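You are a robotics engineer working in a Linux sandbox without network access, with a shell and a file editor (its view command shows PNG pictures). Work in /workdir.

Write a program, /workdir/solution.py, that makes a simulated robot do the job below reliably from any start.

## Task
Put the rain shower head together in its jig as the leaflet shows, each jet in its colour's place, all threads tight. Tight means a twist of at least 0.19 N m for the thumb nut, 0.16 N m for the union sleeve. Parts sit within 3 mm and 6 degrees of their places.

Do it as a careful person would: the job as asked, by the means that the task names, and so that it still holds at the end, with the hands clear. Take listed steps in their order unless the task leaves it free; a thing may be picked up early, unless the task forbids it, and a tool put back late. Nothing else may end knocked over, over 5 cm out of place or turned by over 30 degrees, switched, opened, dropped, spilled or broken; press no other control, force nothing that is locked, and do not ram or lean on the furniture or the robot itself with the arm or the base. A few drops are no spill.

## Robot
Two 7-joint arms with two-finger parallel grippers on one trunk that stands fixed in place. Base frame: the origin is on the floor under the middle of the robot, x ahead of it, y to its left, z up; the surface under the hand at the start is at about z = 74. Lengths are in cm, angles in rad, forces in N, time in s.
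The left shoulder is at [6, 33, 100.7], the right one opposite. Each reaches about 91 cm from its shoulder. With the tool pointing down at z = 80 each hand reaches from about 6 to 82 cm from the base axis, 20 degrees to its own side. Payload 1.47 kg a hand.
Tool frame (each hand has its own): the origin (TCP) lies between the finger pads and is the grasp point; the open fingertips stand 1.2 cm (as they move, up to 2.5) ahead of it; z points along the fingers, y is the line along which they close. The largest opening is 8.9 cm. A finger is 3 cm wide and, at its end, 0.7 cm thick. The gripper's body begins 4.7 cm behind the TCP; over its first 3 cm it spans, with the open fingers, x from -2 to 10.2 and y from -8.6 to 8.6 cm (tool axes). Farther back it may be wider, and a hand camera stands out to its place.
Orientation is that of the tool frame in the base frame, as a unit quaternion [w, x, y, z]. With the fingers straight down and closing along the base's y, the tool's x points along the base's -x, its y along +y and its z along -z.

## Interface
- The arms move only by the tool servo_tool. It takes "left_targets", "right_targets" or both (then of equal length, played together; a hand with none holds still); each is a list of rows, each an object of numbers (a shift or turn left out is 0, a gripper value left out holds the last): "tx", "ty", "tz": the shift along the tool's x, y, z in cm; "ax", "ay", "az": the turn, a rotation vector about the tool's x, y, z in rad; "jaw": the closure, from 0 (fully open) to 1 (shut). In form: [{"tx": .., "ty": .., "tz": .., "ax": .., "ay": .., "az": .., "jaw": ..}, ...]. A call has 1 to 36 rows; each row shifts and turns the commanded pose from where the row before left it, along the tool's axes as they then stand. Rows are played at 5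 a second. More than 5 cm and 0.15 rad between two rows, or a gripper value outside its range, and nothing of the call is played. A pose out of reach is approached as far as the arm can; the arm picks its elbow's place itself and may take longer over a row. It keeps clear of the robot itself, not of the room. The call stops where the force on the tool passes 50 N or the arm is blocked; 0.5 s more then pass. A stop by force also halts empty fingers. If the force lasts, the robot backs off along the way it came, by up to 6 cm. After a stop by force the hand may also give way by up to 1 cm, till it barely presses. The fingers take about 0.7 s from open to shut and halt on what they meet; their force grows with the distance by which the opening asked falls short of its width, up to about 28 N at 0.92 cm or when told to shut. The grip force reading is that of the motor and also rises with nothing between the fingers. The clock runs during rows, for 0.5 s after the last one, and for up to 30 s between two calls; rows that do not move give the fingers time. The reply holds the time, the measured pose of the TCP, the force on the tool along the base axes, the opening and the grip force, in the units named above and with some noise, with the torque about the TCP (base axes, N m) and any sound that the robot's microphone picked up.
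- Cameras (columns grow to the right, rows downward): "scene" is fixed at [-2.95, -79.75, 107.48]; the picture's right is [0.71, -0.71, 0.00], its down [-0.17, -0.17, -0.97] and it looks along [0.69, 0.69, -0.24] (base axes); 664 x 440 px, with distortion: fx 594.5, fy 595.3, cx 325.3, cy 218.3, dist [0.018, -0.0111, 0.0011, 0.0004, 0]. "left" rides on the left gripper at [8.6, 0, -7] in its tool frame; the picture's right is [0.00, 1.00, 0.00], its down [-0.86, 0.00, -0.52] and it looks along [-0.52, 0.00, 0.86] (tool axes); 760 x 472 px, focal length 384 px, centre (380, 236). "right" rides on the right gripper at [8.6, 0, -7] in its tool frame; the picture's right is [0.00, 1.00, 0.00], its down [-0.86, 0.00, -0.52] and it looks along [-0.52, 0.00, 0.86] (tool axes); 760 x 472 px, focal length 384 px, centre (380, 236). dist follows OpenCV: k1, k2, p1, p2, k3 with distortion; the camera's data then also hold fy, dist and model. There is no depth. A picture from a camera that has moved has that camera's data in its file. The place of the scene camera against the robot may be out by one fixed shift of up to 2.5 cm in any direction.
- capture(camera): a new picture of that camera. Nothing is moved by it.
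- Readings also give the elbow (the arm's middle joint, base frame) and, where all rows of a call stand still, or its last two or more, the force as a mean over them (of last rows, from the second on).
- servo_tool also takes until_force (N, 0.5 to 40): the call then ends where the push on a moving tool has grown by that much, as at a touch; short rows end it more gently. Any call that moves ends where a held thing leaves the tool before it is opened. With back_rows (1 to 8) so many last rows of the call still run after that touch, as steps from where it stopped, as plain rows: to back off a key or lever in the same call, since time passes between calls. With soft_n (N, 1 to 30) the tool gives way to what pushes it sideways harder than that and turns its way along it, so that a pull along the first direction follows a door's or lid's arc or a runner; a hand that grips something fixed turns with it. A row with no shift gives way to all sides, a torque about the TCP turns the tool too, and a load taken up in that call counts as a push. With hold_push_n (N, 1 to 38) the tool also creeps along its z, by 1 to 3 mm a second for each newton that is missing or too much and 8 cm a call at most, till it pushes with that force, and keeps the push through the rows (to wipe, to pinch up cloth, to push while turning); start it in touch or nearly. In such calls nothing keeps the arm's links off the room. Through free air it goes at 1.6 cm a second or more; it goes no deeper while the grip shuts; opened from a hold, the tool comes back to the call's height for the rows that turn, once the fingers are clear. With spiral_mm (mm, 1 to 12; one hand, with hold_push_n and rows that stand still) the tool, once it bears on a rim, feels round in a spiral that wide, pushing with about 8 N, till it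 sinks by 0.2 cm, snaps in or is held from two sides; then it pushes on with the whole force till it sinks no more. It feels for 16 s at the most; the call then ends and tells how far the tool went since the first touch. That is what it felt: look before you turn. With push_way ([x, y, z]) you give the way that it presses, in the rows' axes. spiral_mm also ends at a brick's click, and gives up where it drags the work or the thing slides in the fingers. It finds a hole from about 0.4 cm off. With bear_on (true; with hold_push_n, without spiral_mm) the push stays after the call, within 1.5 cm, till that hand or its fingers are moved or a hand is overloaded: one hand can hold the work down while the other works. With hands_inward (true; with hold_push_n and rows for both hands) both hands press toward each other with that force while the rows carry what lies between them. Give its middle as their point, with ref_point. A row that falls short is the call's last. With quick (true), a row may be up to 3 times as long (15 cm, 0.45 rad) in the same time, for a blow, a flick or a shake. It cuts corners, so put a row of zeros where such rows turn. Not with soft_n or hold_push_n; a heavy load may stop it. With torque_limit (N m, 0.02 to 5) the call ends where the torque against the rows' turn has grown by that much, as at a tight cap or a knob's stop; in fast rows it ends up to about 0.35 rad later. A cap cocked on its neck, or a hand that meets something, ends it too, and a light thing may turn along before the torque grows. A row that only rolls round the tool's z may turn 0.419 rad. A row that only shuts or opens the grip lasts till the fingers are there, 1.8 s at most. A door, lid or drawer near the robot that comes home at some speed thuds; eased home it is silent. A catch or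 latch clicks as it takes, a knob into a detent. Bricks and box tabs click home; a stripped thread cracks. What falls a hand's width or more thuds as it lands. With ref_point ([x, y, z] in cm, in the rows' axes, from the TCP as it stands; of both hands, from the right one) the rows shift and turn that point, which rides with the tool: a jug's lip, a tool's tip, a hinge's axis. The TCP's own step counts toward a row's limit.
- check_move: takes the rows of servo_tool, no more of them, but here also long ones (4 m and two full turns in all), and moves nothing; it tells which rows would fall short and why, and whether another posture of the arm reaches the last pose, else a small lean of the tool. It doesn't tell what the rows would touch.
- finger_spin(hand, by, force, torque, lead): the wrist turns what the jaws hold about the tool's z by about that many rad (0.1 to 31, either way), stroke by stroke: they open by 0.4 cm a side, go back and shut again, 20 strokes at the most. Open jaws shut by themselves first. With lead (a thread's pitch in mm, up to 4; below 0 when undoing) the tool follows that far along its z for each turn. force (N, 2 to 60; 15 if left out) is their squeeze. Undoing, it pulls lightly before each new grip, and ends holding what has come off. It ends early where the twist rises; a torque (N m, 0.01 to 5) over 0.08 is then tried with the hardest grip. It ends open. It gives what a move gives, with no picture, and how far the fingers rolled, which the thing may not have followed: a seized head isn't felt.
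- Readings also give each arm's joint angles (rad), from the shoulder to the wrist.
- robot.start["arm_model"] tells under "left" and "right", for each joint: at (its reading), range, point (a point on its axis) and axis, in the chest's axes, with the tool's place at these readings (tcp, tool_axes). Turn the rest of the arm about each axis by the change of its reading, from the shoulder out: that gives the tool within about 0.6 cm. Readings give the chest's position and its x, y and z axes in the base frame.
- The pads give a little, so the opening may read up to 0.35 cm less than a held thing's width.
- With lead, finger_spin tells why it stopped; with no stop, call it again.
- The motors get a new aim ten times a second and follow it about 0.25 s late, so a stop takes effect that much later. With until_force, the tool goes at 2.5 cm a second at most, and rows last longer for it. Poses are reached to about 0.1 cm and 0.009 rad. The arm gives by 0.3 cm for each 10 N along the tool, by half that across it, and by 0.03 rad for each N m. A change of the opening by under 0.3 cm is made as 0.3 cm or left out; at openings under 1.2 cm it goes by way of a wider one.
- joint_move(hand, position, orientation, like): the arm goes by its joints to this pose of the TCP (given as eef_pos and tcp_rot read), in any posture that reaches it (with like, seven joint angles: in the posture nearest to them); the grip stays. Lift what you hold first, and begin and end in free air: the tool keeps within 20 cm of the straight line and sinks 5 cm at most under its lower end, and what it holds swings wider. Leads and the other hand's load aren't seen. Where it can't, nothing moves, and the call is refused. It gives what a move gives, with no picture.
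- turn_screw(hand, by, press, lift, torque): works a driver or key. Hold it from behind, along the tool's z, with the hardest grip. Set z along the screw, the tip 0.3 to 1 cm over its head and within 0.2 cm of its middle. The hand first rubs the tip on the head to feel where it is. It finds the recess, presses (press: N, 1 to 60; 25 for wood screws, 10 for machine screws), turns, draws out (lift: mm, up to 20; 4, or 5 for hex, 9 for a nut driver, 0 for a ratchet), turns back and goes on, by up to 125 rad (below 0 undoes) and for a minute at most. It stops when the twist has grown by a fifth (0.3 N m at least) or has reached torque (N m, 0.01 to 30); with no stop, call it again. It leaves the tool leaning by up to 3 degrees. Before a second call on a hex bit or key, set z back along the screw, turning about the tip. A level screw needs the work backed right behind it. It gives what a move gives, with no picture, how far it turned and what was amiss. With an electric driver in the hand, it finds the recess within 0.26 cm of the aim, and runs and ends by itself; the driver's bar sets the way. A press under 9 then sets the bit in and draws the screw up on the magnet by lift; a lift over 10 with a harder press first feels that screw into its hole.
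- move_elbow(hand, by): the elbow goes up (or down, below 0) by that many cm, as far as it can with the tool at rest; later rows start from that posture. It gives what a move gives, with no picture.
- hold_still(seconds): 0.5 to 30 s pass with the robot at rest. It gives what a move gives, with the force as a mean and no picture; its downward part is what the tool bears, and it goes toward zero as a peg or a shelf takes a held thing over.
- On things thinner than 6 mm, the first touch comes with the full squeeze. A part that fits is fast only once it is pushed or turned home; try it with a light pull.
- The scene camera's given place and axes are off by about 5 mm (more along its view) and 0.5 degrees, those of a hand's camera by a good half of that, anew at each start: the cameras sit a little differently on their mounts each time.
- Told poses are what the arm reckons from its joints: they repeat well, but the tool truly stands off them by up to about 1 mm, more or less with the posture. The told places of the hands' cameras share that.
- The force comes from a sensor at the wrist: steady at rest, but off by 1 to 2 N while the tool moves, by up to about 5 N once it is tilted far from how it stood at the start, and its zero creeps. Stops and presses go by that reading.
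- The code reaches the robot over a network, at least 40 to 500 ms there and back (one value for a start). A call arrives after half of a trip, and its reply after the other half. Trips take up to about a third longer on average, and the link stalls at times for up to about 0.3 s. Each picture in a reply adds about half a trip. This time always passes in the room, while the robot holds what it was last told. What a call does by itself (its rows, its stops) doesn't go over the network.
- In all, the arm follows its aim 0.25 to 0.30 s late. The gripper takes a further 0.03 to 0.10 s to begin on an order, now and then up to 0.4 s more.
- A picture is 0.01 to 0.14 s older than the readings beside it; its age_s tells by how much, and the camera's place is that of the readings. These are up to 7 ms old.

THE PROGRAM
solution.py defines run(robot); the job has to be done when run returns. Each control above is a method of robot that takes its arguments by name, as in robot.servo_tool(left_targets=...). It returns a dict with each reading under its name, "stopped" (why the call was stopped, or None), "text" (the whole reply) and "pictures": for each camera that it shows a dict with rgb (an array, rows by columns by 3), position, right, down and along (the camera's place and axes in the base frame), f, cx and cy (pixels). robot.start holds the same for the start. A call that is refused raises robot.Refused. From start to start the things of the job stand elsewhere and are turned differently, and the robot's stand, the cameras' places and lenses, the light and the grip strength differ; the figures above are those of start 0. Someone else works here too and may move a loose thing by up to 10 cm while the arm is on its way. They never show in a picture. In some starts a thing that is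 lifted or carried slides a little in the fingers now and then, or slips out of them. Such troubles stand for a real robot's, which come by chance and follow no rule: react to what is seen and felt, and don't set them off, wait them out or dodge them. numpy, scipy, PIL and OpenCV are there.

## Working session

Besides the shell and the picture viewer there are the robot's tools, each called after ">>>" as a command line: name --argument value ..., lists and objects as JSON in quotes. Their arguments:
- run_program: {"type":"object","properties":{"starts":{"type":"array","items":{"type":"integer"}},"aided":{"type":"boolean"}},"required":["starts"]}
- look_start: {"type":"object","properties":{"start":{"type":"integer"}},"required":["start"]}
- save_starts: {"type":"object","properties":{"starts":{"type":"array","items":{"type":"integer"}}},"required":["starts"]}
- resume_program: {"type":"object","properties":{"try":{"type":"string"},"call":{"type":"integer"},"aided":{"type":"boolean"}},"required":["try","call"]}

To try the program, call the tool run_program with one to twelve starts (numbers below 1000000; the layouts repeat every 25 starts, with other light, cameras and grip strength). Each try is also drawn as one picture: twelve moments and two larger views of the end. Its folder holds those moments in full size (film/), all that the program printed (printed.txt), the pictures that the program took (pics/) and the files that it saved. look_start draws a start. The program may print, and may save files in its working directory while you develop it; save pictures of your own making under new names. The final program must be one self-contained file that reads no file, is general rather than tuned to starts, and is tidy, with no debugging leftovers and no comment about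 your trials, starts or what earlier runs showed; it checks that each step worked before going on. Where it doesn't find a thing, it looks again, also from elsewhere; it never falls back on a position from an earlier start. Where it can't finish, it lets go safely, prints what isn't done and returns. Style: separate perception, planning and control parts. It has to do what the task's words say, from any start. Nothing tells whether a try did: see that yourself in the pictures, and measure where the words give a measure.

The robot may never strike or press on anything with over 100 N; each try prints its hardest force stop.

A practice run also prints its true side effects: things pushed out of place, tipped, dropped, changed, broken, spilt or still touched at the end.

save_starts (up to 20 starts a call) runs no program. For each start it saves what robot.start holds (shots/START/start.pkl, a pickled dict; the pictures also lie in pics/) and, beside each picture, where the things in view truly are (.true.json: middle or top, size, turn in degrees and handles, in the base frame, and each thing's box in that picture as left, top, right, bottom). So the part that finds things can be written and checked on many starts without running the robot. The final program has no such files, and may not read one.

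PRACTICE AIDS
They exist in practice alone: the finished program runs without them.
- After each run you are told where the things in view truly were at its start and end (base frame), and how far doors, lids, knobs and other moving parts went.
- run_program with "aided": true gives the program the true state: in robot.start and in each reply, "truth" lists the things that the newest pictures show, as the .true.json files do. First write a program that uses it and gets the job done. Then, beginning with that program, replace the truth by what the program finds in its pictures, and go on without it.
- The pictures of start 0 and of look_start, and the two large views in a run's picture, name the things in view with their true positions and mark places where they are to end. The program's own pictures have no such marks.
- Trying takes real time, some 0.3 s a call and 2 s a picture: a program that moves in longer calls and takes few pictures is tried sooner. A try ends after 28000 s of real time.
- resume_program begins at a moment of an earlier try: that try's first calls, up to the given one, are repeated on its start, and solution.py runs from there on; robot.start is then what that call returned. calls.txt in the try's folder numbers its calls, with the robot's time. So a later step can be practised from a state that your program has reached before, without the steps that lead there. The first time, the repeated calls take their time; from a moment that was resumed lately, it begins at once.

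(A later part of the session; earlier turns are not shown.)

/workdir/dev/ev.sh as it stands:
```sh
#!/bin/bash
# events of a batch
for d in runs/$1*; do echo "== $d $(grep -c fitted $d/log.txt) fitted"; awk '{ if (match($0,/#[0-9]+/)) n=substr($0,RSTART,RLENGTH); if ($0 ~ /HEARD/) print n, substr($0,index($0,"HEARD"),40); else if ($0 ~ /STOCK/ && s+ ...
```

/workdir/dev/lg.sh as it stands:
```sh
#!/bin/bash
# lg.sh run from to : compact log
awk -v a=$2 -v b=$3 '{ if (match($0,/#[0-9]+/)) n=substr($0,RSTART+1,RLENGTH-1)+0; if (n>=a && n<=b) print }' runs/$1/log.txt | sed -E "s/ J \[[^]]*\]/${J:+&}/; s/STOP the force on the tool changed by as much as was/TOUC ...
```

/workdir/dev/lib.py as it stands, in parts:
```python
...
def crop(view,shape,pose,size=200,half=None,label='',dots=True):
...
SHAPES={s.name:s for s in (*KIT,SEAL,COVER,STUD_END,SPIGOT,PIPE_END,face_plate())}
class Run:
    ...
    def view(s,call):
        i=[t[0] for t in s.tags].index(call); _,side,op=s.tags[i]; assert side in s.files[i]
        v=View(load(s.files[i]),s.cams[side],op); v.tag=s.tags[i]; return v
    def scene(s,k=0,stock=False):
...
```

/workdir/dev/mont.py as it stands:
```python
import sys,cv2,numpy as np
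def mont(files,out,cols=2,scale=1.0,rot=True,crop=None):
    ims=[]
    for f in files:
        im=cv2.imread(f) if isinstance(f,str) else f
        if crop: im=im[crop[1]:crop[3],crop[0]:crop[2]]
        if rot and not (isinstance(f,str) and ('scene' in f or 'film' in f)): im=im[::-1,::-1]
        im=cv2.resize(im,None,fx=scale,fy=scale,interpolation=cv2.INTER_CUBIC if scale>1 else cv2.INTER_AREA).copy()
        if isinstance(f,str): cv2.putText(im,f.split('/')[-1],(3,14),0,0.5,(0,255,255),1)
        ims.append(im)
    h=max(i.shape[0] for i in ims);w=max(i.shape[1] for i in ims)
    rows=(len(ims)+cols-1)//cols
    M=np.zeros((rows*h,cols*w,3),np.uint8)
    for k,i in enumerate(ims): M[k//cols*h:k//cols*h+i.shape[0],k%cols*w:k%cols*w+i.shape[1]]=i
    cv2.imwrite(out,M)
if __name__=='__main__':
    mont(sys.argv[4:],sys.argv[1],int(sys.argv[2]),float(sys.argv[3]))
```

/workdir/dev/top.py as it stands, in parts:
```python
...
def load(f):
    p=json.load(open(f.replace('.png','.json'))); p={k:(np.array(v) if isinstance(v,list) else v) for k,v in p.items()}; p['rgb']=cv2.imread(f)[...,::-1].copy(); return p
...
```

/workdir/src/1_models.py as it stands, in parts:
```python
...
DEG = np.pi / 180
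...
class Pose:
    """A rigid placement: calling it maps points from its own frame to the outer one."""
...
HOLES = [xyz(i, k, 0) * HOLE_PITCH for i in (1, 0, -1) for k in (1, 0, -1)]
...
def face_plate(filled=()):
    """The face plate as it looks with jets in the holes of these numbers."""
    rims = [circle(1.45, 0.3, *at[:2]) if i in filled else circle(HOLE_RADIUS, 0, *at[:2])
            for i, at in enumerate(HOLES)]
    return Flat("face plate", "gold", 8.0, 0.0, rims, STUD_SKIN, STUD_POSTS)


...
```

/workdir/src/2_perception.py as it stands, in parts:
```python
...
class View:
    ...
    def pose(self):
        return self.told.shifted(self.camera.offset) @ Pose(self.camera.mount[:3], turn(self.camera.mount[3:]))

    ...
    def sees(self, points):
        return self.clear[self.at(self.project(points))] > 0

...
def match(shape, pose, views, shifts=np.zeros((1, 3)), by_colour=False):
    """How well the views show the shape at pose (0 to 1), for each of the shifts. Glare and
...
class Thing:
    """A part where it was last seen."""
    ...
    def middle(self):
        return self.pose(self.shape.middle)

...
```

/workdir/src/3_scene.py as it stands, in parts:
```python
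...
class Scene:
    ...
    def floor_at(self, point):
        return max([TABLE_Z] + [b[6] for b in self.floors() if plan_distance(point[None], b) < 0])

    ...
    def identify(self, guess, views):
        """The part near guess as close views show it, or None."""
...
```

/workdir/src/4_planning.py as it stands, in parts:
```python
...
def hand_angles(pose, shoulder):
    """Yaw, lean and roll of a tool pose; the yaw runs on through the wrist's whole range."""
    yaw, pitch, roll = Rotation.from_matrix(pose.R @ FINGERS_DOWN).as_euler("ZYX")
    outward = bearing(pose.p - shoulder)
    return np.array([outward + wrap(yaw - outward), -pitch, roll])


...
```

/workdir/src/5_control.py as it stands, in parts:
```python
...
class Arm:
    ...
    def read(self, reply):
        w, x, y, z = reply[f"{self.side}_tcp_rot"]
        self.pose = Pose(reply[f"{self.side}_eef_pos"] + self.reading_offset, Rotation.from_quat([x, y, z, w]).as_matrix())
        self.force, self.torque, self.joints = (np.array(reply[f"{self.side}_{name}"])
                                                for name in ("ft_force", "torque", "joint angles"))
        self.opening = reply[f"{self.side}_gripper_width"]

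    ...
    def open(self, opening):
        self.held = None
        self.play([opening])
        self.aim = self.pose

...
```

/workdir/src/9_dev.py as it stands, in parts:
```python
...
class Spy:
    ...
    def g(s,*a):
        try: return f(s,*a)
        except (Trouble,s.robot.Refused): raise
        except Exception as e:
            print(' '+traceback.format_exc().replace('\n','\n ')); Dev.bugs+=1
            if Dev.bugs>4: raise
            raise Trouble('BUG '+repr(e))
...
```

>>> run_program --starts '[103,109,110,111,112,113,114,115]' --aided true

```text
start 103: the program ran to its end; ended at 989 s after 514 calls; force stops 0; side effects: none; picture: runs/020_start103/film.png
truly, at the start (base frame, cm): rain jet middle [49.9, 25.9, 75.0], turned 66.0 degrees; mist jet middle [49.8, 32.6, 75.0], turned -87.0 degrees; rain jet middle [43.5, -5.2, 75.0], turned 165.0 degrees; mist jet middle [46.3, 4.6, 75.0], turned -82.0 degrees; massage jet middle [46.9, 13.7, 75.0], turned -37.0 degrees; mist jet middle [47.6, 20.0, 75.0], turned -96.0 degrees; rain jet middle [55.7, 44.6, 75.0], turned 17.0 degrees; mist jet middle [40.9, 29.5, 75.0], turned 50.0 degrees; rain jet middle [58.0, -12.0, 75.0], turned -170.0 degrees; seal frame middle [62.9, -26.4, 74.8], turned -95.0 degrees; back cover middle [63.5, 25.6, 75.9], turned 84.0 degrees; flow limiter middle [50.7, -18.6, 74.8], turned -171.0 degrees; ball joint middle [66.3, -50.3, 75.0], turned 176.0 degrees; inlet filter middle [42.0, -31.4, 75.0], turned -110.0 degrees; thumb nut middle [69.4, -13.7, 74.8], turned 147.0 degrees; thumb nut middle [48.6, -6.4, 74.8], turned -48.0 degrees
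truly, at the end (base frame, cm): rain jet middle [49.9, 25.9, 75.0], turned 66.0 degrees; mist jet middle [49.8, 32.6, 75.0], turned -87.0 degrees; rain jet middle [43.5, -5.2, 75.0], turned 165.0 degrees; mist jet middle [46.3, 4.6, 75.0], turned -82.0 degrees; massage jet middle [46.9, 13.7, 75.0], turned -37.0 degrees; mist jet middle [47.6, 20.0, 75.0], turned -96.0 degrees; rain jet middle [55.7, 44.6, 75.0], turned 17.0 degrees; mist jet middle [40.9, 29.5, 75.0], turned 50.0 degrees; rain jet middle [58.1, -12.2, 75.0], turned -169.0 degrees; seal frame middle [62.9, -26.4, 74.8], turned -95.0 degrees; back cover middle [61.9, 2.1, 77.4], turned 90.0 degrees; ball joint middle [61.9, 2.1, 82.0], turned 69.0 degrees; inlet filter middle [61.9, 2.1, 84.2], turned -7.0 degrees; thumb nut middle [69.4, -13.7, 74.8], turned 147.0 degrees; thumb nut middle [68.1, 8.4, 77.6], turned -147.0 degrees; thumb nut middle [55.5, 8.4, 78.2], turned 94.0 degrees
left 0 real 1159

start 109: the program ran to its end; ended at 1181 s after 536 calls; force stops 0; side effects: none; picture: runs/020_start109/film.png
truly, at the start (base frame, cm): rain jet middle [42.9, 3.7, 75.0], turned 35.0 degrees; mist jet middle [38.7, 42.0, 75.0], turned 150.0 degrees; rain jet middle [48.2, -14.8, 75.0], turned 158.0 degrees; mist jet middle [46.4, 31.3, 75.0], turned -76.0 degrees; massage jet middle [47.1, 13.9, 75.0], turned -110.0 degrees; mist jet middle [49.3, 23.8, 75.0], turned 169.0 degrees; rain jet middle [40.8, 21.9, 75.0], turned -95.0 degrees; mist jet middle [53.6, 46.7, 75.0], turned -39.0 degrees; rain jet middle [55.6, 13.0, 75.0], turned -101.0 degrees; seal frame middle [67.8, -31.5, 74.8], turned 87.0 degrees; back cover middle [65.1, 28.4, 75.9], turned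 42.0 degrees; flow limiter middle [69.4, -17.5, 74.8], turned -77.0 degrees; ball joint middle [48.6, -32.7, 76.3], turned 50.0 degrees; inlet filter middle [47.5, -50.9, 75.0], turned 155.0 degrees; thumb nut middle [62.8, 11.9, 74.8], turned 94.0 degrees; thumb nut middle [75.7, -0.1, 74.8], turned -144.0 degrees
truly, at the end (base frame, cm): rain jet middle [42.9, 3.7, 75.0], turned 35.0 degrees; mist jet middle [38.7, 42.0, 75.0], turned 150.0 degrees; rain jet middle [48.2, -14.8, 75.0], turned 158.0 degrees; mist jet middle [46.4, 31.3, 75.0], turned -76.0 degrees; massage jet middle [47.1, 13.9, 75.0], turned -110.0 degrees; mist jet middle [49.3, 23.8, 75.0], turned 169.0 degrees; rain jet middle [40.8, 21.9, 75.0], turned -95.0 degrees; mist jet middle [53.6, 46.7, 75.0], turned -39.0 degrees; rain jet middle [55.6, 13.0, 75.0], turned -101.0 degrees; seal frame middle [67.8, -31.5, 74.8], turned 87.0 degrees; back cover middle [61.9, -3.0, 77.4], turned 0.0 degrees; flow limiter middle [61.9, -2.9, 79.3], turned 16.0 degrees; ball joint middle [62.0, -2.9, 82.0], turned -137.0 degrees; inlet filter middle [62.0, -2.9, 84.2], turned -131.0 degrees; thumb nut middle [68.1, 3.4, 77.6], turned -105.0 degrees; thumb nut middle [55.5, 3.4, 78.2], turned -145.0 degrees
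left 0 real 1271

start 110: the program ran to its end; ended at 1941 s after 868 calls; force stops 0; side effects: none; picture: runs/020_start110/film.png
truly, at the start (base frame, cm): rain jet middle [64.0, 41.0, 75.0], turned 63.0 degrees; mist jet middle [50.2, 37.4, 75.0], turned 112.0 degrees; rain jet middle [71.1, 26.1, 75.0], turned 77.0 degrees; mist jet middle [59.7, 23.0, 75.0], turned -122.0 degrees; massage jet middle [73.1, 42.5, 75.0], turned -66.0 degrees; mist jet middle [48.6, 1.4, 75.0], turned -31.0 degrees; rain jet middle [52.0, 31.0, 75.0], turned -173.0 degrees; mist jet middle [57.6, 10.6, 75.0], turned -77.0 degrees; rain jet middle [69.7, 19.9, 75.0], turned 118.0 degrees; seal frame middle [73.7, -16.7, 74.8], turned 11.0 degrees; back cover middle [89.1, 42.2, 75.9], turned 91.0 degrees; flow limiter middle [72.0, -40.7, 74.8], turned 109.0 degrees; ball joint middle [47.4, -18.6, 76.3], turned -88.0 degrees; inlet filter middle [50.2, -29.6, 75.0], turned -177.0 degrees; thumb nut middle [55.5, -37.4, 74.8], turned -66.0 degrees; thumb nut middle [50.6, 17.9, 74.8], turned -11.0 degrees
truly, at the end (base frame, cm): rain jet middle [64.0, 41.0, 75.0], turned 63.0 degrees; mist jet middle [50.2, 37.4, 75.0], turned 112.0 degrees; rain jet middle [71.1, 26.1, 75.0], turned 77.0 degrees; mist jet middle [59.7, 23.0, 75.0], turned -122.0 degrees; massage jet middle [73.1, 42.5, 75.0], turned -66.0 degrees; mist jet middle [48.6, 1.4, 75.0], turned -31.0 degrees; rain jet middle [52.0, 31.0, 75.0], turned -173.0 degrees; mist jet middle [57.6, 10.6, 75.0], turned -77.0 degrees; rain jet middle [69.7, 19.9, 75.0], turned 118.0 degrees; seal frame middle [73.7, -16.7, 74.8], turned 11.0 degrees; back cover middle [71.9, 7.1, 77.4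], turned 90.0 degrees; flow limiter middle [71.9, 7.2, 79.3], turned 136.0 degrees; ball joint middle [54.5, -14.0, 75.0], turned 153.0 degrees; inlet filter middle [50.2, -29.6, 75.0], turned -177.0 degrees; thumb nut middle [55.5, -37.4, 74.8], turned -66.0 degrees; thumb nut middle [78.2, 13.4, 77.6], turned 174.0 degrees
left 3 real 1952

start 111: the program ran to its end; ended at 1885 s after 939 calls; force stops 0; side effects: none; picture: runs/020_start111/film.png
truly, at the start (base frame, cm): rain jet middle [46.6, 35.0, 75.0], turned 170.0 degrees; mist jet middle [52.2, 40.3, 75.0], turned 25.0 degrees; rain jet middle [47.0, -15.9, 75.0], turned -110.0 degrees; mist jet middle [47.4, 20.1, 75.0], turned -85.0 degrees; massage jet middle [55.4, 12.3, 75.0], turned 57.0 degrees; mist jet middle [78.7, 4.6, 75.0], turned 133.0 degrees; rain jet middle [62.7, 17.8, 75.0], turned -55.0 degrees; mist jet middle [56.2, 22.2, 75.0], turned -151.0 degrees; rain jet middle [47.5, -27.9, 75.0], turned 108.0 degrees; seal frame middle [62.6, -31.4, 74.8], turned 88.0 degrees; back cover middle [78.2, 34.5, 75.9], turned -136.0 degrees; flow limiter middle [80.7, -16.7, 74.8], turned 9.0 degrees; ball joint middle [42.3, -27.0, 76.3], turned -91.0 degrees; inlet filter middle [44.7, -39.2, 75.0], turned 45.0 degrees; thumb nut middle [80.4, -11.9, 74.8], turned -32.0 degrees; thumb nut middle [49.0, -7.4, 74.8], turned -150.0 degrees
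truly, at the end (base frame, cm): rain jet middle [62.6, 1.1, 75.5], turned 83.0 degrees; mist jet middle [66.8, 1.3, 75.5], turned -41.0 degrees; rain jet middle [49.9, 7.9, 75.0], turned 82.0 degrees; mist jet middle [47.4, 20.1, 75.0], turned -85.0 degrees; massage jet middle [62.7, 1.2, 77.5], turned 26.0 degrees; mist jet middle [78.7, 4.6, 75.0], turned 133.0 degrees; rain jet middle [71.1, 1.2, 75.5], turned -35.0 degrees; mist jet middle [71.0, -3.0, 75.5], turned -166.0 degrees; rain jet middle [47.5, -27.9, 75.0], turned 108.0 degrees; seal frame middle [62.6, -31.4, 74.8], turned 88.0 degrees; back cover middle [78.2, 34.5, 75.9], turned -136.0 degrees; flow limiter middle [80.7, -16.7, 74.8], turned 9.0 degrees; ball joint middle [42.3, -27.0, 76.3], turned -91.0 degrees; inlet filter middle [44.7, -39.2, 75.0], turned 45.0 degrees; thumb nut middle [80.4, -11.9, 74.8], turned -32.0 degrees; thumb nut middle [49.0, -7.4, 74.8], turned -150.0 degrees
left 8 real 1770

start 112: the program ran to its end; ended at 822 s after 464 calls; force stops 0; side effects: none; picture: runs/020_start112/film.png
truly, at the start (base frame, cm): rain jet middle [58.9, 21.1, 75.0], turned 19.0 degrees; mist jet middle [56.6, 29.6, 75.0], turned 81.0 degrees; rain jet middle [51.7, 12.6, 75.0], turned 152.0 degrees; mist jet middle [72.8, 21.4, 75.0], turned 99.0 degrees; massage jet middle [57.9, 35.1, 75.0], turned 176.0 degrees; mist jet middle [42.9, 13.4, 75.0], turned -147.0 degrees; rain jet middle [67.1, 20.6, 75.0], turned 123.0 degrees; mist jet middle [59.9, 43.8, 75.0], turned 47.0 degrees; rain jet middle [44.7, 20.1, 75.0], turned -70.0 degrees; seal frame middle [61.3, -15.2, 74.8], turned 124.0 degrees; back cover middle [75.5, 41.8, 75.9], turned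 170.0 degrees; flow limiter middle [51.2, -39.5, 74.8], turned 1.0 degrees; ball joint middle [79.4, -25.2, 76.3], turned 107.0 degrees; inlet filter middle [46.6, -25.0, 75.0], turned 78.0 degrees; thumb nut middle [46.2, -0.5, 74.8], turned 104.0 degrees; thumb nut middle [52.5, 0.8, 74.8], turned -97.0 degrees
truly, at the end (base frame, cm): back cover middle [66.9, 6.8, 77.5], turned -180.0 degrees; flow limiter middle [51.2, -39.5, 74.8], turned 1.0 degrees; ball joint middle [79.4, -25.2, 76.3], turned 107.0 degrees; inlet filter middle [46.6, -25.0, 75.0], turned 78.0 degrees; thumb nut middle [46.2, -0.5, 74.8], turned 104.0 degrees; thumb nut middle [52.5, 0.8, 74.8], turned -97.0 degrees; thumb nut middle [47.4, -30.2, 74.8], turned 106.0 degrees; thumb nut middle [52.9, -35.2, 74.8], turned 173.0 degrees; union sleeve middle [45.3, -11.2, 75.8], turned -14.0 degrees; fittings block middle [65.8, -34.0, 74.8], turned -90.0 degrees
left 0 real 1037

start 113: the program ran to its end; ended at 1319 s after 632 calls; force stops 0; side effects: none; picture: runs/020_start113/film.png
truly, at the start (base frame, cm): rain jet middle [55.7, 7.4, 75.0], turned -12.0 degrees; mist jet middle [60.7, 32.3, 75.0], turned 107.0 degrees; rain jet middle [52.5, 15.1, 75.0], turned -79.0 degrees; mist jet middle [52.0, 26.8, 75.0], turned 67.0 degrees; massage jet middle [55.6, 54.4, 75.0], turned -57.0 degrees; mist jet middle [60.3, -16.8, 75.0], turned -53.0 degrees; rain jet middle [64.7, 24.5, 75.0], turned 27.0 degrees; mist jet middle [59.9, 37.8, 75.0], turned -85.0 degrees; rain jet middle [57.4, -24.2, 75.0], turned 173.0 degrees; seal frame middle [74.2, -19.5, 74.8], turned -64.0 degrees; back cover middle [79.0, 50.3, 75.9], turned 47.0 degrees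; flow limiter middle [54.4, -31.4, 74.8], turned 61.0 degrees; ball joint middle [50.7, -36.1, 76.3], turned -148.0 degrees; inlet filter middle [80.1, -6.8, 75.0], turned 4.0 degrees; thumb nut middle [53.2, -14.0, 74.8], turned 89.0 degrees; thumb nut middle [60.8, -6.0, 74.8], turned 102.0 degrees
truly, at the end (base frame, cm): rain jet middle [55.7, 7.4, 75.0], turned -12.0 degrees; mist jet middle [60.7, 32.3, 75.0], turned 107.0 degrees; rain jet middle [52.5, 15.1, 75.0], turned -79.0 degrees; mist jet middle [52.0, 26.8, 75.0], turned 67.0 degrees; massage jet middle [55.6, 54.4, 75.0], turned -57.0 degrees; mist jet middle [62.8, -14.9, 75.0], turned -51.0 degrees; rain jet middle [64.7, 24.5, 75.0], turned 27.0 degrees; mist jet middle [59.9, 37.8, 75.0], turned -85.0 degrees; rain jet middle [57.4, -24.2, 75.0], turned 173.0 degrees; seal frame middle [74.2, -19.5, 74.8], turned -64.0 degrees; back cover middle [71.8, 6.9, 77.4], turned -1.0 degrees; flow limiter middle [71.9, 6.9, 79.3], turned 91.0 degrees; ball joint middle [61.9, -8.3, 75.0], turned -58.0 degrees; inlet filter middle [80.1, -6.8, 75.0], turned 4.0 degrees; thumb nut middle [53.2, -14.0, 74.8], turned 89.0 degrees; thumb nut middle [65.5, 13.3, 78.2], turned 142.0 degrees
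left 3 real 1405

start 114: the program ran to its end; ended at 1162 s after 548 calls; force stops 0; side effects: none; picture: runs/020_start114/film.png
truly, at the start (base frame, cm): rain jet middle [56.4, 26.3, 75.0], turned -45.0 degrees; mist jet middle [67.7, 40.2, 75.0], turned 95.0 degrees; rain jet middle [48.5, -1.9, 75.0], turned -44.0 degrees; mist jet middle [47.6, 18.1, 75.0], turned -106.0 degrees; massage jet middle [44.5, 41.2, 75.0], turned 100.0 degrees; mist jet middle [50.8, -15.7, 75.0], turned 155.0 degrees; rain jet middle [43.9, 10.4, 75.0], turned -32.0 degrees; mist jet middle [46.0, -7.9, 75.0], turned 165.0 degrees; rain jet middle [47.5, -24.2, 75.0], turned 159.0 degrees; seal frame middle [82.9, -26.4, 74.8], turned -46.0 degrees; back cover middle [70.1, 24.4, 75.9], turned -107.0 degrees; flow limiter middle [54.2, -41.0, 74.8], turned 126.0 degrees; ball joint middle [63.5, -45.8, 76.3], turned 108.0 degrees; inlet filter middle [70.4, -57.0, 75.0], turned 77.0 degrees; thumb nut middle [48.8, 4.4, 74.8], turned -121.0 degrees; thumb nut middle [55.9, -23.3, 74.8], turned 55.0 degrees
truly, at the end (base frame, cm): rain jet middle [56.4, 26.3, 75.0], turned -45.0 degrees; mist jet middle [67.7, 40.2, 75.0], turned 95.0 degrees; rain jet middle [48.5, -1.9, 75.0], turned -44.0 degrees; mist jet middle [47.6, 18.1, 75.0], turned -106.0 degrees; massage jet middle [44.5, 41.2, 75.0], turned 100.0 degrees; mist jet middle [50.8, -15.7, 75.0], turned 155.0 degrees; rain jet middle [43.9, 10.4, 75.0], turned -32.0 degrees; mist jet middle [46.0, -7.9, 75.0], turned 165.0 degrees; rain jet middle [47.5, -24.2, 75.0], turned 159.0 degrees; seal frame middle [83.2, -25.2, 74.8], turned -45.0 degrees; back cover middle [66.8, -3.0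, 77.4], turned -90.0 degrees; ball joint middle [66.9, -3.0, 82.0], turned 159.0 degrees; inlet filter middle [66.9, -2.9, 84.2], turned 56.0 degrees; thumb nut middle [73.1, 3.2, 77.6], turned 58.0 degrees; thumb nut middle [60.5, 3.3, 78.2], turned 52.0 degrees; thumb nut middle [67.8, -27.8, 74.8], turned 174.0 degrees
left 0 real 1269

start 115: the program ran to its end; ended at 1249 s after 548 calls; force stops 0; side effects: none; picture: runs/020_start115/film.png
truly, at the start (base frame, cm): rain jet middle [58.0, 19.7, 75.0], turned 158.0 degrees; mist jet middle [49.1, 21.9, 75.0], turned 75.0 degrees; rain jet middle [52.7, -10.2, 75.0], turned -146.0 degrees; mist jet middle [46.6, 0.8, 75.0], turned 112.0 degrees; massage jet middle [49.3, 27.8, 75.0], turned -40.0 degrees; mist jet middle [59.5, -12.2, 75.0], turned 144.0 degrees; rain jet middle [74.9, 19.5, 75.0], turned 54.0 degrees; mist jet middle [52.4, 6.4, 75.0], turned -151.0 degrees; rain jet middle [68.2, 21.2, 75.0], turned -88.0 degrees; seal frame middle [67.7, -25.9, 74.8], turned -91.0 degrees; back cover middle [73.1, 35.5, 75.9], turned -112.0 degrees; flow limiter middle [69.6, -15.0, 74.8], turned 64.0 degrees; ball joint middle [42.0, -34.6, 76.3], turned -33.0 degrees; inlet filter middle [48.4, -37.1, 75.0], turned 147.0 degrees; thumb nut middle [55.7, -1.1, 74.8], turned 86.0 degrees; thumb nut middle [51.5, -26.3, 74.8], turned 106.0 degrees
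truly, at the end (base frame, cm): seal frame middle [66.7, 2.0, 75.8], turned 0.0 degrees; back cover middle [66.6, 2.0, 77.5], turned -180.0 degrees; flow limiter middle [69.6, -15.0, 74.8], turned 64.0 degrees; ball joint middle [42.0, -34.6, 76.3], turned -33.0 degrees; inlet filter middle [48.4, -37.1, 75.0], turned 147.0 degrees; thumb nut middle [55.7, -1.1, 74.8], turned 86.0 degrees; thumb nut middle [51.5, -26.3, 74.8], turned 106.0 degrees; thumb nut middle [61.3, -50.5, 74.8], turned 4.0 degrees; thumb nut middle [82.9, -50.5, 74.8], turned 90.0 degrees; union sleeve middle [50.9, -31.8, 75.8], turned 178.0 degrees; fittings block middle [65.8, -39.0, 74.8], turned -90.0 degrees
left 0 real 1266
```

```bash
cd /workdir; dev/ev.sh 020 | sed 's/thumb nut/nut/g; s/ball joint/ball/g; s/union sleeve/sleeve/g; s/flow limiter/lim/g; s/inlet filter/filter/g; s/back cover/cover/g; s/seal frame/seal/g; s/ jet//g; s/tilt /t/g'
```

```text
== runs/020_start103 7 fitted
#49 ID k2 ball z74.9 t95 s0.68 T [-0.14 0.25 0.07] t96 ;#49 MODE back;#60 cover: it has slid in the fingers;#75 ID k3 cover z74.6 t0 s0.90 T [-0.16 0.15 1.28] t0 ;#104 nut: DROP at [4 7 8];#126 ID k5 nut z77.5 t1 s0.89 T [-0.20 0.21 0.05] t0 ;#197 nut: DROP at [-17 -14 7];#219 ID k7 nut z74.7 t1 s0.87 T [22.27 -1.69 0.10] t0 ;#241 lim: it is no longer where it was;#262 ID k9 lim z74.8 t0 s0.82 T [-0.14 0.14 0.04] t0 ;#281 PLAN fitting r [-99 -28] [45 67] c3.0;#290 ball: DROP at [-8 -8 12];#311 ID k11 ball z75.0 t96 s0.71 T [-0.18 0.16 0.04] t95 ;#311 PLAN fitting l [-138 -28] [-30 68] c5.5;#343 sleeve: DROP at [-1 -1 16];#366 ID k13 sleeve z78.7 t0 s0.70 ;#451 filter: DROP at [-11 -17 12];#473 ID k15 filter z74.9 t179 s0.63 T [-0.08 0.18 0.06] t180 ;#473 PLAN regrip r [35 54] [ 90 -17] c12.2;#493 ID k16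 filter z74.9 t90 s0.67 T [-0.19 0.25 0.03] t90 ;#493 PLAN fitting r [-97 -28] [60 62] c3.5;turned 42 20;
== runs/020_start109 7 fitted
#41 MODE back;#63 nut: it is no longer where it was;#85 ID k2 nut z74.7 t0 s0.86 T [-0.20 0.07 0.10] t0 ;#156 nut: DROP at [-9 8 9];#177 ID k4 nut z77.6 t0 s0.88 T [-0.18 0.07 0.05] t0 ;#212 lim: DROP at [7 -13 8];#234 ID k6 lim z75.2 t90 s0.61 T [-0.23 0.01 0.01] t90 ;#234 PLAN regrip r [56 15] [30 45] c7.8;#255 ID k7 lim z75.1 t61 s0.62 T [-0.17 0.02 0.02] t62 ;#255 PLAN regrip l [-151 54] [-30 -7] c1.8;#277 ID k8 lim z74.8 t0 s0.76 T [-0.26 0.09 0.01] t0 ;#303 ball: DROP at [-1 -1 13];#325 ID k10 ball z75.0 t96 s0.73 T [-0.23 0.05 0.04] t96 ;#325 PLAN fitting r [137 -20] [30 77] c9.1;#334 ball: the fingers don't get hold of it;#358 ID k12 ball z75.0 t97 s0.60 T [-0.24 0.12 0.02] t95 ;#358 PLAN fitting r [137 -20] [30 78] c9.1;#367 ball: the fingers don't get hold of it;#388 ID k14 ball z75.0 t95 s0.72 T [-0.26 -0.12 0.01] t95 ;#388 PLAN fitting r [126 -20] [30 76] c9.3;#417 sleeve: DROP at [-1 -1 16];#438 ID k16 sleeve z78.7 t1 s0.65 ;#498 filter: FAKE slide;#511 ID k17 filter z75.0 t0 s0.77 T [-0.16 -0.01 -0.03] t0 ;turned 46 18;
== runs/020_start110 5 fitted
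#40 MODE back;#68 nut: DROP at [-6 8 8];#89 ID k2 nut z74.7 t0 s0.90 T [0.23 -0.13 0.10] t0 ;#237 nut: FAKE slide;#250 ID k3 nut z75.2 t3 s0.70 ;#270 nut: it has slid in the fingers;#285 ID k4 nut z74.7 t0 s0.92 ;#315 lim: DROP at [-3 -12 10];#338 ID k6 lim z75.5 t170 s0.60 T [0.15 -0.14 -0.46] t170 ;#338 PLAN regrip r [85 54] [ 90 -27] c12.5;#360 ID k7 lim z75.6 t57 s0.54 T [0.19 -0.12 -0.57] t56 ;#360 PLAN regrip r [71 54] [30 -3] c1.0;#382 ID k8 lim z75.3 t2 s0.64 T [0.18 -0.11 -0.45] t0 ;#389 lim: it slipped out of the left hand;#410 ID k10 lim z75.3 t2 s0.63 T [0.22 -0.18 -0.46] t0 ;#417 lim: the fingers don't get hold of it;#438 ID k12 lim z75.2 t3 s0.62 T [0.29 -0.11 -0.42] t0 ;#449 lim: it has slid in the fingers;#464 ID k13 lim z74.8 t0 s0.83 T [0.17 -0.13 0.05] t0 ;#494 ball: DROP at [-10 -9 12];#516 ID k15 ball z75.5 t93 s0.55 T [0.20 -0.22 -0.47] t96 ;#516 PLAN fitting l [-124 -28] [-15 65] c3.1;#529 ball: it slipped out of the left hand;#551 ID k17 ball z77.8 t96 s0.54 T [0.21 -0.16 0.04] t95 ;#551 PLAN regrip l [-56 0] [-30 0] c8.8;#572 ID k18 ball z75.5 t97 s0.51 T [0.29 -0.18 -0.53] t95 ;#572 PLAN fitting r [-30 -28] [45 69] c2.6;#607 ball: it doesn't go in;#622 ID k19 ball z75.5 t95 s0.58 T [0.27 -0.07 -0.55] t96 ;#625 PLAN fitting r [ 33 -20] [75 75] c2.9;#667 ball: it doesn't go in;#682 ID k20 ball z75.6 t94 s0.51 T [0.32 -0.15 -0.60] t96 ;#685 PLAN fitting r [ 0 -28] [30 66] c2.8;#698 ball: it has slid in the fingers;#713 ID k21 ball z75.4 t102 s0.54 T [0.22 -0.21 -0.42] t95 ;#716 PLAN fitting r [ 34 -28] [30 74] c4.4;#729 ball: it has slid in the fingers;#744 ID k22 ball z75.5 t98 s0.54 T [0.22 -0.18 -0.48] t95 ;#747 PLAN fitting r [ 60 -28] [30 70] c4.5;#760 ball: it has slid in the fingers;#794 ID k24 ball z75.0 t96 s0.48 T [0.24 -0.16 0.05] t95 ;#794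 PLAN fitting r [ 89 -28] [45 68] c3.6;#803 ball: the fingers don't get hold of it;#824 ID k26 ball z74.9 t96 s0.52 T [0.23 -0.17 0.06] t95 ;#824 PLAN fitting r [ 88 -20] [30 76] c3.8;#831 ball: the lim has left its seat;#855 ID k28 lim none T [-1.73 1.00 1.41] t0 ;#865 ID k29 lim z79.2 t1 s0.85 T [0.22 -0.16 0.07] t0 ;#865 Stopped: gave up on the ball. Not done: ball, sleeve, filter.;turned 50;
== runs/020_start111 4 fitted
#40 MODE front;#49 rain: DROP at [1 3 8];#70 ID k2 rain z75.0 t0 s0.86 T [-0.13 -0.08 -0.04] t0 ;#78 rain: it slipped out of the left hand;#99 ID k4 rain z75.0 t0 s0.86 T [-0.07 0.02 -0.04] t0 ;#107 rain: it slipped out of the left hand;#128 ID k6 rain z75.0 t1 s0.85 T [-0.12 -0.03 -0.02] t0 ;#154 mist: DROP at [-6 18 8];#175 ID k8 mist z75.0 t0 s0.93 T [-0.14 -0.02 -0.01] t0 ;#204 rain: DROP at [-10 11 9];#225 ID k10 rain z75.0 t0 s0.80 T [-0.10 -0.05 -0.04] t0 ;#273 massage: DROP at [-2 1 8];#295 ID k12 massage z77.6 t1 s0.75 T [-0.13 -0.11 -0.10] t0 ;#309 ID k13 rain none T [-0.01 -0.16 0.10] t0 ;#309 massage: the rain has left its seat;#331 ID k15 rain none T [-0.83 -2.54 -0.47] t0 ;#341 ID k16 rain none T [-0.01 -0.16 0.10] t0 ;#383 PLAN regrip r [30 0] [30 0] c0.6;#404 ID k19 rain z75.0 t0 s0.91 T [0.03 0.01 -0.01] t0 ;#423 ID k21 rain none T [0.70 -0.11 -0.46] t0 ;#432 ID k22 rain none T [-0.01 -0.16 0.10] t0 ;#474 PLAN regrip r [15 0] [30 0] c0.8;#496 ID k25 rain z75.0 t0 s0.86 T [-0.11 -0.10 -0.04] t0 ;#514 ID k27 rain none T [-0.01 -0.16 0.10] t0 ;#557 PLAN regrip l [-60 0] [-60 0] c0.8;#577 ID k30 rain z75.1 t1 s0.86 T [-0.08 -0.02 -0.06] t0 ;#596 ID k32 rain none T [-0.72 -3.28 -0.25] t0 ;#606 ID k33 rain none T [-0.01 -0.16 0.10] t0 ;#646 PLAN regrip l [-15 0] [-60 0] c0.9;#666 ID k36 rain z75.1 t0 s0.90 T [-0.17 -0.03 -0.07] t0 ;#685 ID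 k38 rain none T [-0.98 -3.04 0.01] t0 ;#695 ID k39 rain none T [-0.01 -0.16 0.10] t0 ;#735 PLAN regrip l [ 0 15] [-90 15] c1.3;#757 ID k42 rain z75.0 t1 s0.88 T [-0.11 -0.12 -0.02] t0 ;#776 ID k44 rain none T [-0.84 -0.40 -0.92] t0 ;#789 ID k45 rain none T [-0.01 -0.16 0.10] t0 ;#800 rain: the left arm fell short of its aim;#820 ID k47 rain none T [1.61 -1.97 -0.92] t0 ;#828 ID k48 rain none T [-0.37 -2.06 -0.47] t0 ;#837 ID k49 rain none T [-0.01 -0.16 0.10] t0 ;#850 rain: the left arm fell short of its aim;#874 ID k51 rain none T [-0.01 -0.16 0.10] t0 ;#916 PLAN regrip l [15 0] [-30 -1] c1.2;#936 ID k54 rain z75.1 t0 s0.78 T [-0.09 -0.04 -0.07] t0 ;#936 Stopped: gave up on the rain. Not done: rain, massage, mist, rain, mist, rain, sea;turned;
== runs/020_start112 11 fitted
#42 MODE front;#53 rain: FAKE slide;#68 ID k1 rain z75.1 t1 s0.91 T [-0.68 0.29 -0.05] t0 ;#171 mist: FAKE slide;#184 ID k2 mist z75.0 t1 s0.96 T [-0.63 0.26 -0.02] t0 ;#254 rain: FAKE slide;#267 ID k3 rain z75.0 t0 s0.91 T [-0.70 0.27 -0.02] t0 ;#304 seal: DROP at [-0 -7 9];#327 ID k5 seal z77.5 t9 s0.95 T [-0.67 0.34 0.05] t9 ;#327 PLAN regrip r [-6 9] [0 0] c0.2;#348 ID k6 seal z74.7 t1 s0.93 T [-0.62 0.23 0.07] t0 ;#359 seal: it slipped out of the right hand;#380 ID k8 seal z74.8 t0 s0.92 T [-0.65 0.27 0.05] t0 ;#414 cover: DROP at [5 21 10];#438 ID k10 cover z74.6 t0 s0.89 T [-0.69 0.34 1.29] t0 ;turned;
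== runs/020_start113 4 fitted
#41 MODE back;#50 cover: DROP at [-0 0 10];#72 ID k2 cover z77.9 t5 s0.84 T [-0.13 -0.11 1.29] t5 ;#72 PLAN regrip l [-12 16] [ 0 15] c0.3;#92 ID k3 cover z74.6 t0 s0.89 T [-0.09 -0.19 1.28] t0 ;#118 nut: DROP at [1 5 9];#140 ID k5 nut z78.0 t90 s0.51 T [-4.79 -10.76 -3.25] t0 ;#140 PLAN regrip r [76 54] [ 90 -16] c2.8;#162 ID k6 nut z74.7 t1 s0.89 T [8.80 -8.20 0.11] t0 ;#361 ball: DROP at [-10 -16 12];#382 ID k8 ball z74.9 t97 s0.44 T [-0.11 -0.15 0.08] t96 ;#382 PLAN regrip r [-1 54] [30 55] c12.9;#402 ID k9 ball z75.0 t98 s0.45 T [-0.36 -0.10 0.02] t95 ;#402 PLAN regrip r [32 0] [30 2] c8.5;#422 ID k10 ball z74.9 t97 s0.49 T [-0.17 -0.36 0.08] t95 ;#422 PLAN fitting l [ 59 -20] [-15 78] c8.8;#432 ball: the fingers don't get hold of it;#453 ID k12 ball z75.0 t97 s0.49 T [-0.37 -0.18 0.05] t95 ;#453 PLAN fitting l [ 61 -20] [-30 78] c9.1;#463 ball: the fingers don't get hold of it;#484 ID k14 ball none T [-19.08 14.55 0.02] t95 ;#493 ID k15 ball z74.9 t96 s0.51 T [-0.17 -0.22 0.05] t95 ;#493 PLAN fitting l [ 60 -20] [-60 77] c8.8;#503 ball: the fingers don't get hold of it;#524 ID k17 ball z75.0 t96 s0.40 T [-0.21 -0.52 0.03] t95 ;#524 PLAN fitting l [ 60 -20] [-45 77] c8.7;#534 ball: the fingers don't get hold of it;#555 ID k19 ball z74.9 t96 s0.53 T [-0.21 -0.22 0.06] t95 ;#555 PLAN fitting l [ 61 -20] [-30 77] c9.3;#565 ball: the fingers don't get hold of it;#588 ID k21 ball z75.0 t96 s0.47 T [-0.25 -0.15 0.04] t95 ;#588 PLAN fitting l [ 62 -20] [-15 77] c9.2;#598 ball: the fingers don't get hold of it;#619 ID k23 ball z74.9 t97 s0.47 T [-0.02 -0.42 0.05] t95 ;#619 PLAN fitting l [ 60 -20] [ 0 78] c10.3;#629 ball: the fingers don't get hold of it;#632 Stopped: gave up on the ball. Not done: ball, sleeve, filter.;turned 43;
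== runs/020_start114 7 fitted
#40 MODE back;#49 cover: DROP at [-0 -0 10];#72 ID k2 cover z77.5 t0 s0.86 T [-0.06 -0.15 1.33] t0 ;#173 nut: DROP at [-9 -7 8];#194 ID k4 nut z74.7 t1 s0.92 T [-0.01 -0.09 0.11] t0 ;#221 lim: DROP at [-9 -25 9];#242 ID k6 lim z74.7 t0 s0.80 T [-0.03 -0.14 0.05] t0 ;#268 ball: DROP at [-3 -41 10];#289 ID k8 ball z76.3 t0 s0.88 T [-0.08 -0.10 0.01] t0 ;#320 sleeve: FAKE slide;#333 ID k9 sleeve z75.8 t0 s0.83 ;#410 HEARD thud ;#410 filter: DROP at [-1 -13 14];#431 ID k11 filter z74.9 t65 s0.47 T [-23.22 0.09 -0.06] t68 ;#431 filter: there is no way to grip it;#452 ID k13 filter z74.9 t67 s0.52 T [-15.78 -7.50 -0.06] t68 ;#452 PLAN nudge r [ 0 30] [ 0 30] c0.6;#465 ID k14 filter z74.9 t67 s0.58 T [-16.34 -7.78 -0.06] t68 ;#465 PLAN nudge r [ 0 30] [ 0 30] c0.4;#478 ID k15 filter z74.9 t66 s0.59 T [-16.82 -7.95 -0.06] t68 ;#478 PLAN nudge r [30 30] [30 30] c0.5;#491 ID k16 filter z74.9 t91 s0.49 T [-19.19 -7.52 -0.12] t68 ;#491 PLAN regrip r [45 54] [90 27] c12.0;#497 filter: the fingers don't get hold of it;#518 ID k18 filter none T [-10.73 4.12 -0.06] t68 ;#527 ID k19 filter z74.8 t65 s0.62 T [-0.03 -0.22 0.01] t68 ;#527 PLAN fitting r [ 70 -20] [75 45] c3.1;turned 39 18;
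== runs/020_start115 11 fitted
#40 MODE front;#49 rain: DROP at [2 3 6];#72 ID k2 rain z76.0 t0 s0.89 T [-0.04 -0.08 0.03] t0 ;#116 rain: DROP at [-6 5 9];#137 ID k4 rain z75.2 t117 s0.61 T [-0.01 -0.07 0.04] t119 ;#137 PLAN regrip l [-72 54] [-90 -3] c10.0;#157 ID k5 rain z75.0 t0 s0.90 T [-0.01 0.00 0.04] t0 ;#189 mist: FAKE slide;#202 ID k6 mist z75.0 t0 s0.94 T [-0.04 -0.05 0.03] t0 ;#234 massage: DROP at [-10 13 9];#255 ID k8 massage z75.0 t0 s0.90 T [-0.04 -0.07 0.04] t0 ;#266 massage: the left arm fell short of its aim;#281 ID k9 massage z75.0 t0 s0.92 T [-0.05 0.02 0.01] t0 ;#285 massage: its seat can't be made out;#372 rain: DROP at [-13 -11 9];#393 ID k11 rain z75.1 t117 s0.61 T [-0.01 -0.02 0.06] t119 ;#393 PLAN regrip r [-43 42] [ 90 -15] c7.5;#413 ID k12 rain z75.0 t0 s0.86 T [0.01 -0.03 0.04] t0 ;#445 seal: DROP at [-4 -9 9];#466 ID k14 seal z74.8 t0 s0.96 T [0.00 0.06 0.01] t0 ;#500 cover: DROP at [5 25 12];#523 ID k16 cover z74.6 t0 s0.90 T [0.01 -0.03 1.28] t0 ;turned;
```

```bash
cd /workdir; cat > dev/idv.py <<'E'
# idv.py run:k,k ... : re-run identify and draw
exec(open('/workdir/dev/lib.py').read())
ims=[]
for a in sys.argv[1:]:
    n,ks=a.split(':'); r=Run(n)
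    for k in map(int,ks.split(',')):
        sc,V=r.scene(k); nm,p,R=r.arg[1]; g=Thing(SHAPES[nm],Pose(p,R)); x=sc.identify(g,V)
        print(n,k,nm,[v.tag[:2] for v in V],x and (x.middle.round(2),round(x.pose.tilt/DEG),round(x.score,2)),[round(float(match(g.shape,(x or g).pose,[v])[0]),2) for v in V],'floor',sc.floor_at(g.middle))
        ims+=[crop(v,g.shape,(x or g).pose,label=f'{n[-3:]} {k} {v.tag[1][0]}') for v in (V*3)[:3]]
mont(ims,'/tmp/c.png',6,rot=False)
E
python3 dev/idv.py 020_start110:7,8,15,24 020_start113:8,10 020_start109:10 020_start114:11; python3 - <<'E'
import pickle,glob,numpy as np
np.set_printoptions(precision=3,suppress=True,linewidth=200)
for d in sorted(glob.glob('/workdir/runs/020*')): print(d[-3:],*[np.r_[m,o] for m,o in pickle.load(open(d+'/dev.pkl','rb'))['cams'].values()])
E
```

```text
020_start110 7 flow limiter [(354, 'right'), (357, 'right'), (360, 'right')] (array([53.51, -4.98, 75.57]), 57, 0.54) [0.71, 0.51, 0.43] floor 74.0
020_start110 8 flow limiter [(376, 'right'), (379, 'right'), (382, 'right')] (array([53.92, -6.19, 75.25]), 2, 0.64) [0.61, 0.61, 0.69] floor 74.0
020_start110 15 ball joint [(510, 'right'), (513, 'right'), (516, 'right')] (array([55.3 , -9.88, 75.47]), 93, 0.55) [0.59, 0.49, 0.54] floor 74.0
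020_start110 24 ball joint [(788, 'right'), (791, 'right'), (794, 'right')] (array([ 54.26, -13.84,  74.95]), 96, 0.48) [0.68, 0.43, 0.1] floor 74.0
020_start113 8 ball joint [(376, 'right'), (379, 'right'), (382, 'right')] (array([ 62.81, -19.15,  74.92]), 97, 0.44) [0.6, 0.22, 0.36] floor 74.0
020_start113 10 ball joint [(416, 'right'), (419, 'right'), (422, 'right')] (array([61.97, -7.94, 74.92]), 97, 0.49) [0.42, 0.52, 0.31] floor 74.0
020_start109 10 ball joint [(319, 'right'), (322, 'right'), (325, 'right')] (array([ 78.43, -20.25,  74.96]), 96, 0.73) [0.66, 0.69, 0.66] floor 74.0
020_start114 11 inlet filter [(425, 'right'), (428, 'right'), (431, 'right')] (array([ 91.62, -25.69,  74.86]), 65, 0.47) [0.22, 0.41, 0.58] floor 74.0
103 [-0.13  -0.086  0.011 -0.005 -0.004 -0.001  0.109 -0.236 -0.006] [ 0.004  0.162 -0.379  0.003  0.001  0.001  0.21  -0.104 -0.141]
109 [ 0.013  0.121  0.072 -0.005  0.002 -0.002  0.301  0.     0.137] [-0.242 -0.121 -0.08   0.005  0.002 -0.007  0.106  0.042 -0.129]
110 [-0.059  0.044 -0.067 -0.002 -0.002  0.002 -0.31   0.168  0.364] [ 0.074 -0.115 -0.218  0.004 -0.002 -0.001 -0.248 -0.024 -0.145]
111 [-0.02  -0.009  0.021  0.    -0.     0.002 -0.058 -0.016 -0.002] [-0.137  0.121 -0.198  0.008  0.003  0.004  0.286  0.105 -0.272]
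112 [ 0.09  -0.299 -0.305 -0.001 -0.001  0.001  0.628 -0.352 -0.004] [-0.214  0.573  0.055 -0.003 -0.001  0.007  0.823 -0.258 -0.183]
113 [ 0.271 -0.054 -0.007  0.004  0.    -0.001  0.246  0.266 -0.17 ] [ 0.169 -0.009 -0.269 -0.004  0.002 -0.     0.106  0.304 -0.155]
114 [ 0.113  0.09   0.169 -0.001 -0.     0.     0.138  0.172 -0.052] [ 0.077  0.154  0.213 -0.005  0.002  0.003 -0.114  0.099 -0.121]
115 [ 0.176 -0.182 -0.31   0.001  0.003  0.     0.002  0.098  0.003] [ 0.105  0.247  0.252  0.006  0.001  0.002 -0.034  0.009 -0.099]
```

View /tmp/c.png

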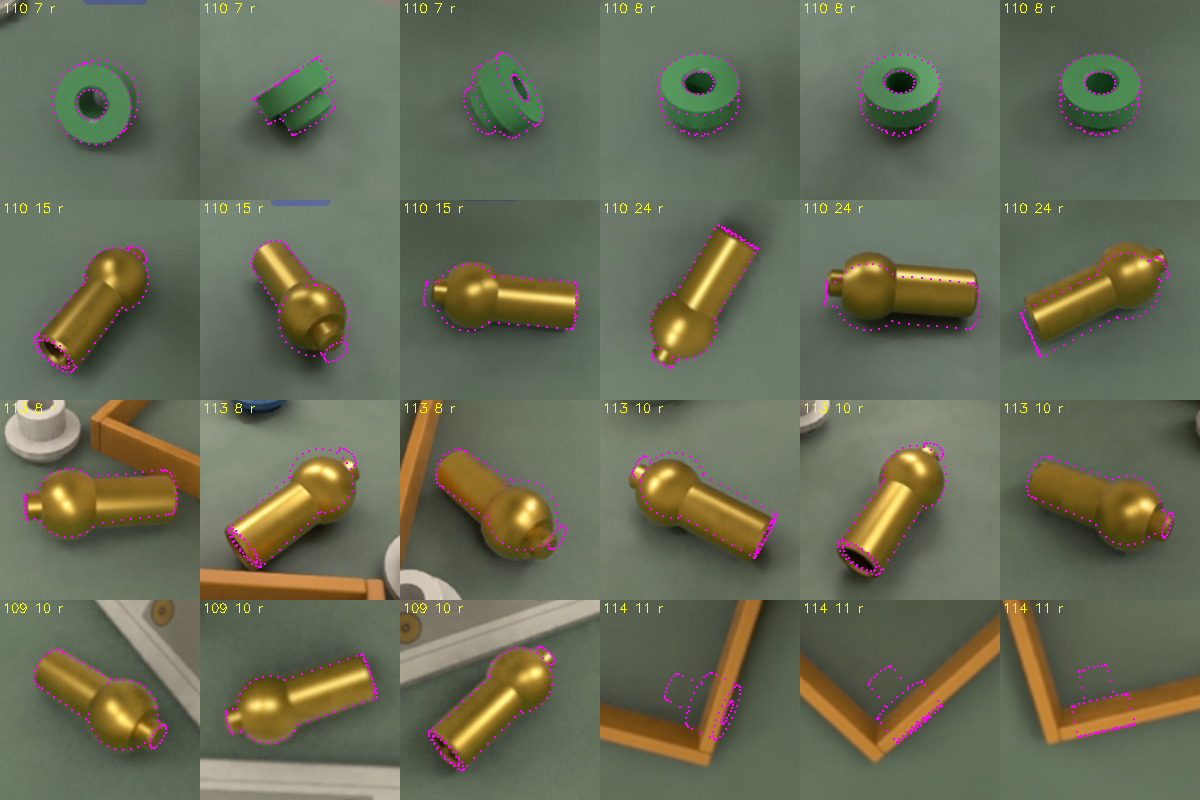

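```bash
cd /workdir; cat > /tmp/b3.py <<'E'
exec(open('/workdir/dev/lib.py').read())
for n in sorted(os.listdir('/workdir/runs')):
    if n[:3] not in('017','020'): continue
    r=Run(n); sc,V=r.scene(0); out=n
    for side in('right','left'):
        vs=[v for v in V if v.tag[1]==side]; far=[v for v in vs if v.sees(sc.plate(HOLES)).all()]
        close=[r.view(t[0]) for t in r.tags if t[1]==side and max(v.tag[0] for v in V)<t[0]<=r.D['stocks'][0][0]]
        out+=f" | dz {r.cams[side].offset[2]:.2f} far{len(far)} "+' '.join('%d/%d:%.2f'%(*(hand_angles(v.tool,np.zeros(3))[:2]/DEG).round(),match(face_plate(),sc.plate,[v])[0]) for v in close)
    print(out)
E
python3 /tmp/b3.py; W=150 dev/lg.sh 020_start113 423 433
```

```text
017_start0 | dz 0.02 far2 -30/45:0.79 30/15:0.85 90/45:0.79 | dz -0.05 far2 -90/45:0.80 -30/30:0.85 30/45:0.78
017_start101 | dz -0.01 far1 -120/0:0.83 -30/45:0.80 30/15:0.84 | dz -0.07 far2 -60/45:0.81 -30/15:0.85 30/45:0.82
017_start103 | dz 0.03 far2 30/15:0.84 90/45:0.78 150/0:0.84 | dz -0.31 far2 -150/0:0.83 -30/0:0.86 90/0:0.79
017_start104 | dz 0.07 far2 -90/0:0.82 30/0:0.90 150/0:0.86 | dz 0.00 far2 -90/0:0.77 -90/45:0.82 -30/30:0.85
017_start105 | dz 0.05 far2 -120/0:0.82 -30/45:0.80 30/15:0.83 | dz -0.03 far2 -60/45:0.82 -30/15:0.85 30/45:0.79
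017_start106 | dz -0.11 far1 30/45:0.82 60/30:0.86 90/45:0.83 | dz -0.11 far1 -90/45:0.81 -30/15:0.83 30/45:0.77
017_start107 | dz 0.02 far2 -30/45:0.81 30/15:0.81 60/45:0.81 | dz -0.08 far1 -30/0:0.88 30/45:0.79 120/0:0.86
017_start108 | dz -0.09 far2 -30/45:0.80 30/30:0.84 90/45:0.81 | dz -0.13 far2 -90/45:0.83 -30/15:0.85 30/45:0.78
020_start103 | dz -0.01 far2 -90/-18:0.76 30/45:0.79 150/-18:0.78 | dz -0.14 far2 -120/-18:0.82 -30/0:0.87 60/-18:0.82
020_start109 | dz 0.14 far2 -60/-18:0.78 30/0:0.89 120/-18:0.82 | dz -0.13 far2 -150/-18:0.79 -30/45:0.80 90/-18:0.79
020_start110 | dz 0.36 far1 -30/45:0.80 30/45:0.81 90/45:0.81 | dz -0.15 far1 -150/-18:0.77 -30/45:0.78 120/-18:0.79
020_start111 | dz -0.00 far2 -90/-18:0.77 30/45:0.80 150/-18:0.79 | dz -0.27 far2 -150/-18:0.82 -30/45:0.77 90/-18:0.76
020_start112 | dz -0.00 far2 -90/-18:0.78 30/45:0.80 90/45:0.81 | dz -0.18 far2 -150/-18:0.85 -30/45:0.79 90/-18:0.80
020_start113 | dz -0.17 far1 -31/45:0.82 30/45:0.80 90/45:0.81 | dz -0.15 far1 -150/-18:0.79 -30/45:0.79 120/-18:0.80
020_start114 | dz -0.05 far2 -90/-18:0.78 30/45:0.81 150/-18:0.78 | dz -0.12 far2 -150/-18:0.81 -30/45:0.81 90/-18:0.78
020_start115 | dz 0.00 far2 -90/-18:0.77 30/45:0.78 150/-18:0.78 | dz -0.10 far2 -150/-18:0.82 -30/45:0.80 90/-18:0.80
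 #423 875.0 travel/retire r n25 [59.06 -56.05 89.91] [-20 0] F [0. -0.3 -0.3] Tz 0.0 w 0.0 16.0 
 #424 878.2 inspect/travel l n13 [62.96 12.31 90.84] [-30 45] F [-0.6 0. -1.] Tz 0.03 w 0.0 15.9 
 #425 879.1 inspect l n1 [62.94 12.34 90.83] [-29 45] F [-1.1 -0.3 -0.9] Tz 0.08 w 0.0 16.9 
 SEE #426 inspect/confirm flow limiter [71.97 7.18 78.62] score 0.87 d [-0.18 0.01 -0.00] TRUE-est [-0.07 -0.28 -0.12] tilt 0 yaw 91.0
 #427 883.6 pick/travel l n18 [63.31 -6.98 82.22] [58 -20] F [-0.3 -0.9 0.3] Tz -0.02 w 3.0 0.0 
 #428 884.5 pick l n1 [63.33 -6.96 82.24] [58 -20] F [-0.6 -0.6 0.5] Tz 0.0 w 3.0 0.0 
 SEE #429 pick inhand[0.67 -0.63 7.46] ball joint [59.95 -9.17 75.19] tilt 96.5 yaw -71.4 score 0.77 d [0.03 -0.10 0.00] TRUE-est [-0.18 -0.29 0.08] t
 #430 887.5 pick l n11 {uf=5} [63.47 -7.08 77.79] [59 -20] F [-0.3 -0.5 0.4] Tz 0.0 w 3.0 0.0 
 #431 889.0 pick l n4 {uf=5} [63.41 -6.99 77.68] [60 -20] F [-0.8 -0.3 1.2] Tz 0.0 w 3.0 0.1 TOUCH 
 #432 889.8 pick l n1 [63.42 -6.99 77.79] [60 -20] F [-0.3 -0.7 0.6] Tz -0.01 w 3.0 0.0 
ball joint: the fingers don't get hold of it
 #433 890.9 let_go l n1 [63.41 -6.99 77.79] [60 -20] F [-0.6 -0.7 0.4] Tz 0.01 w 3.88 0.1 
```

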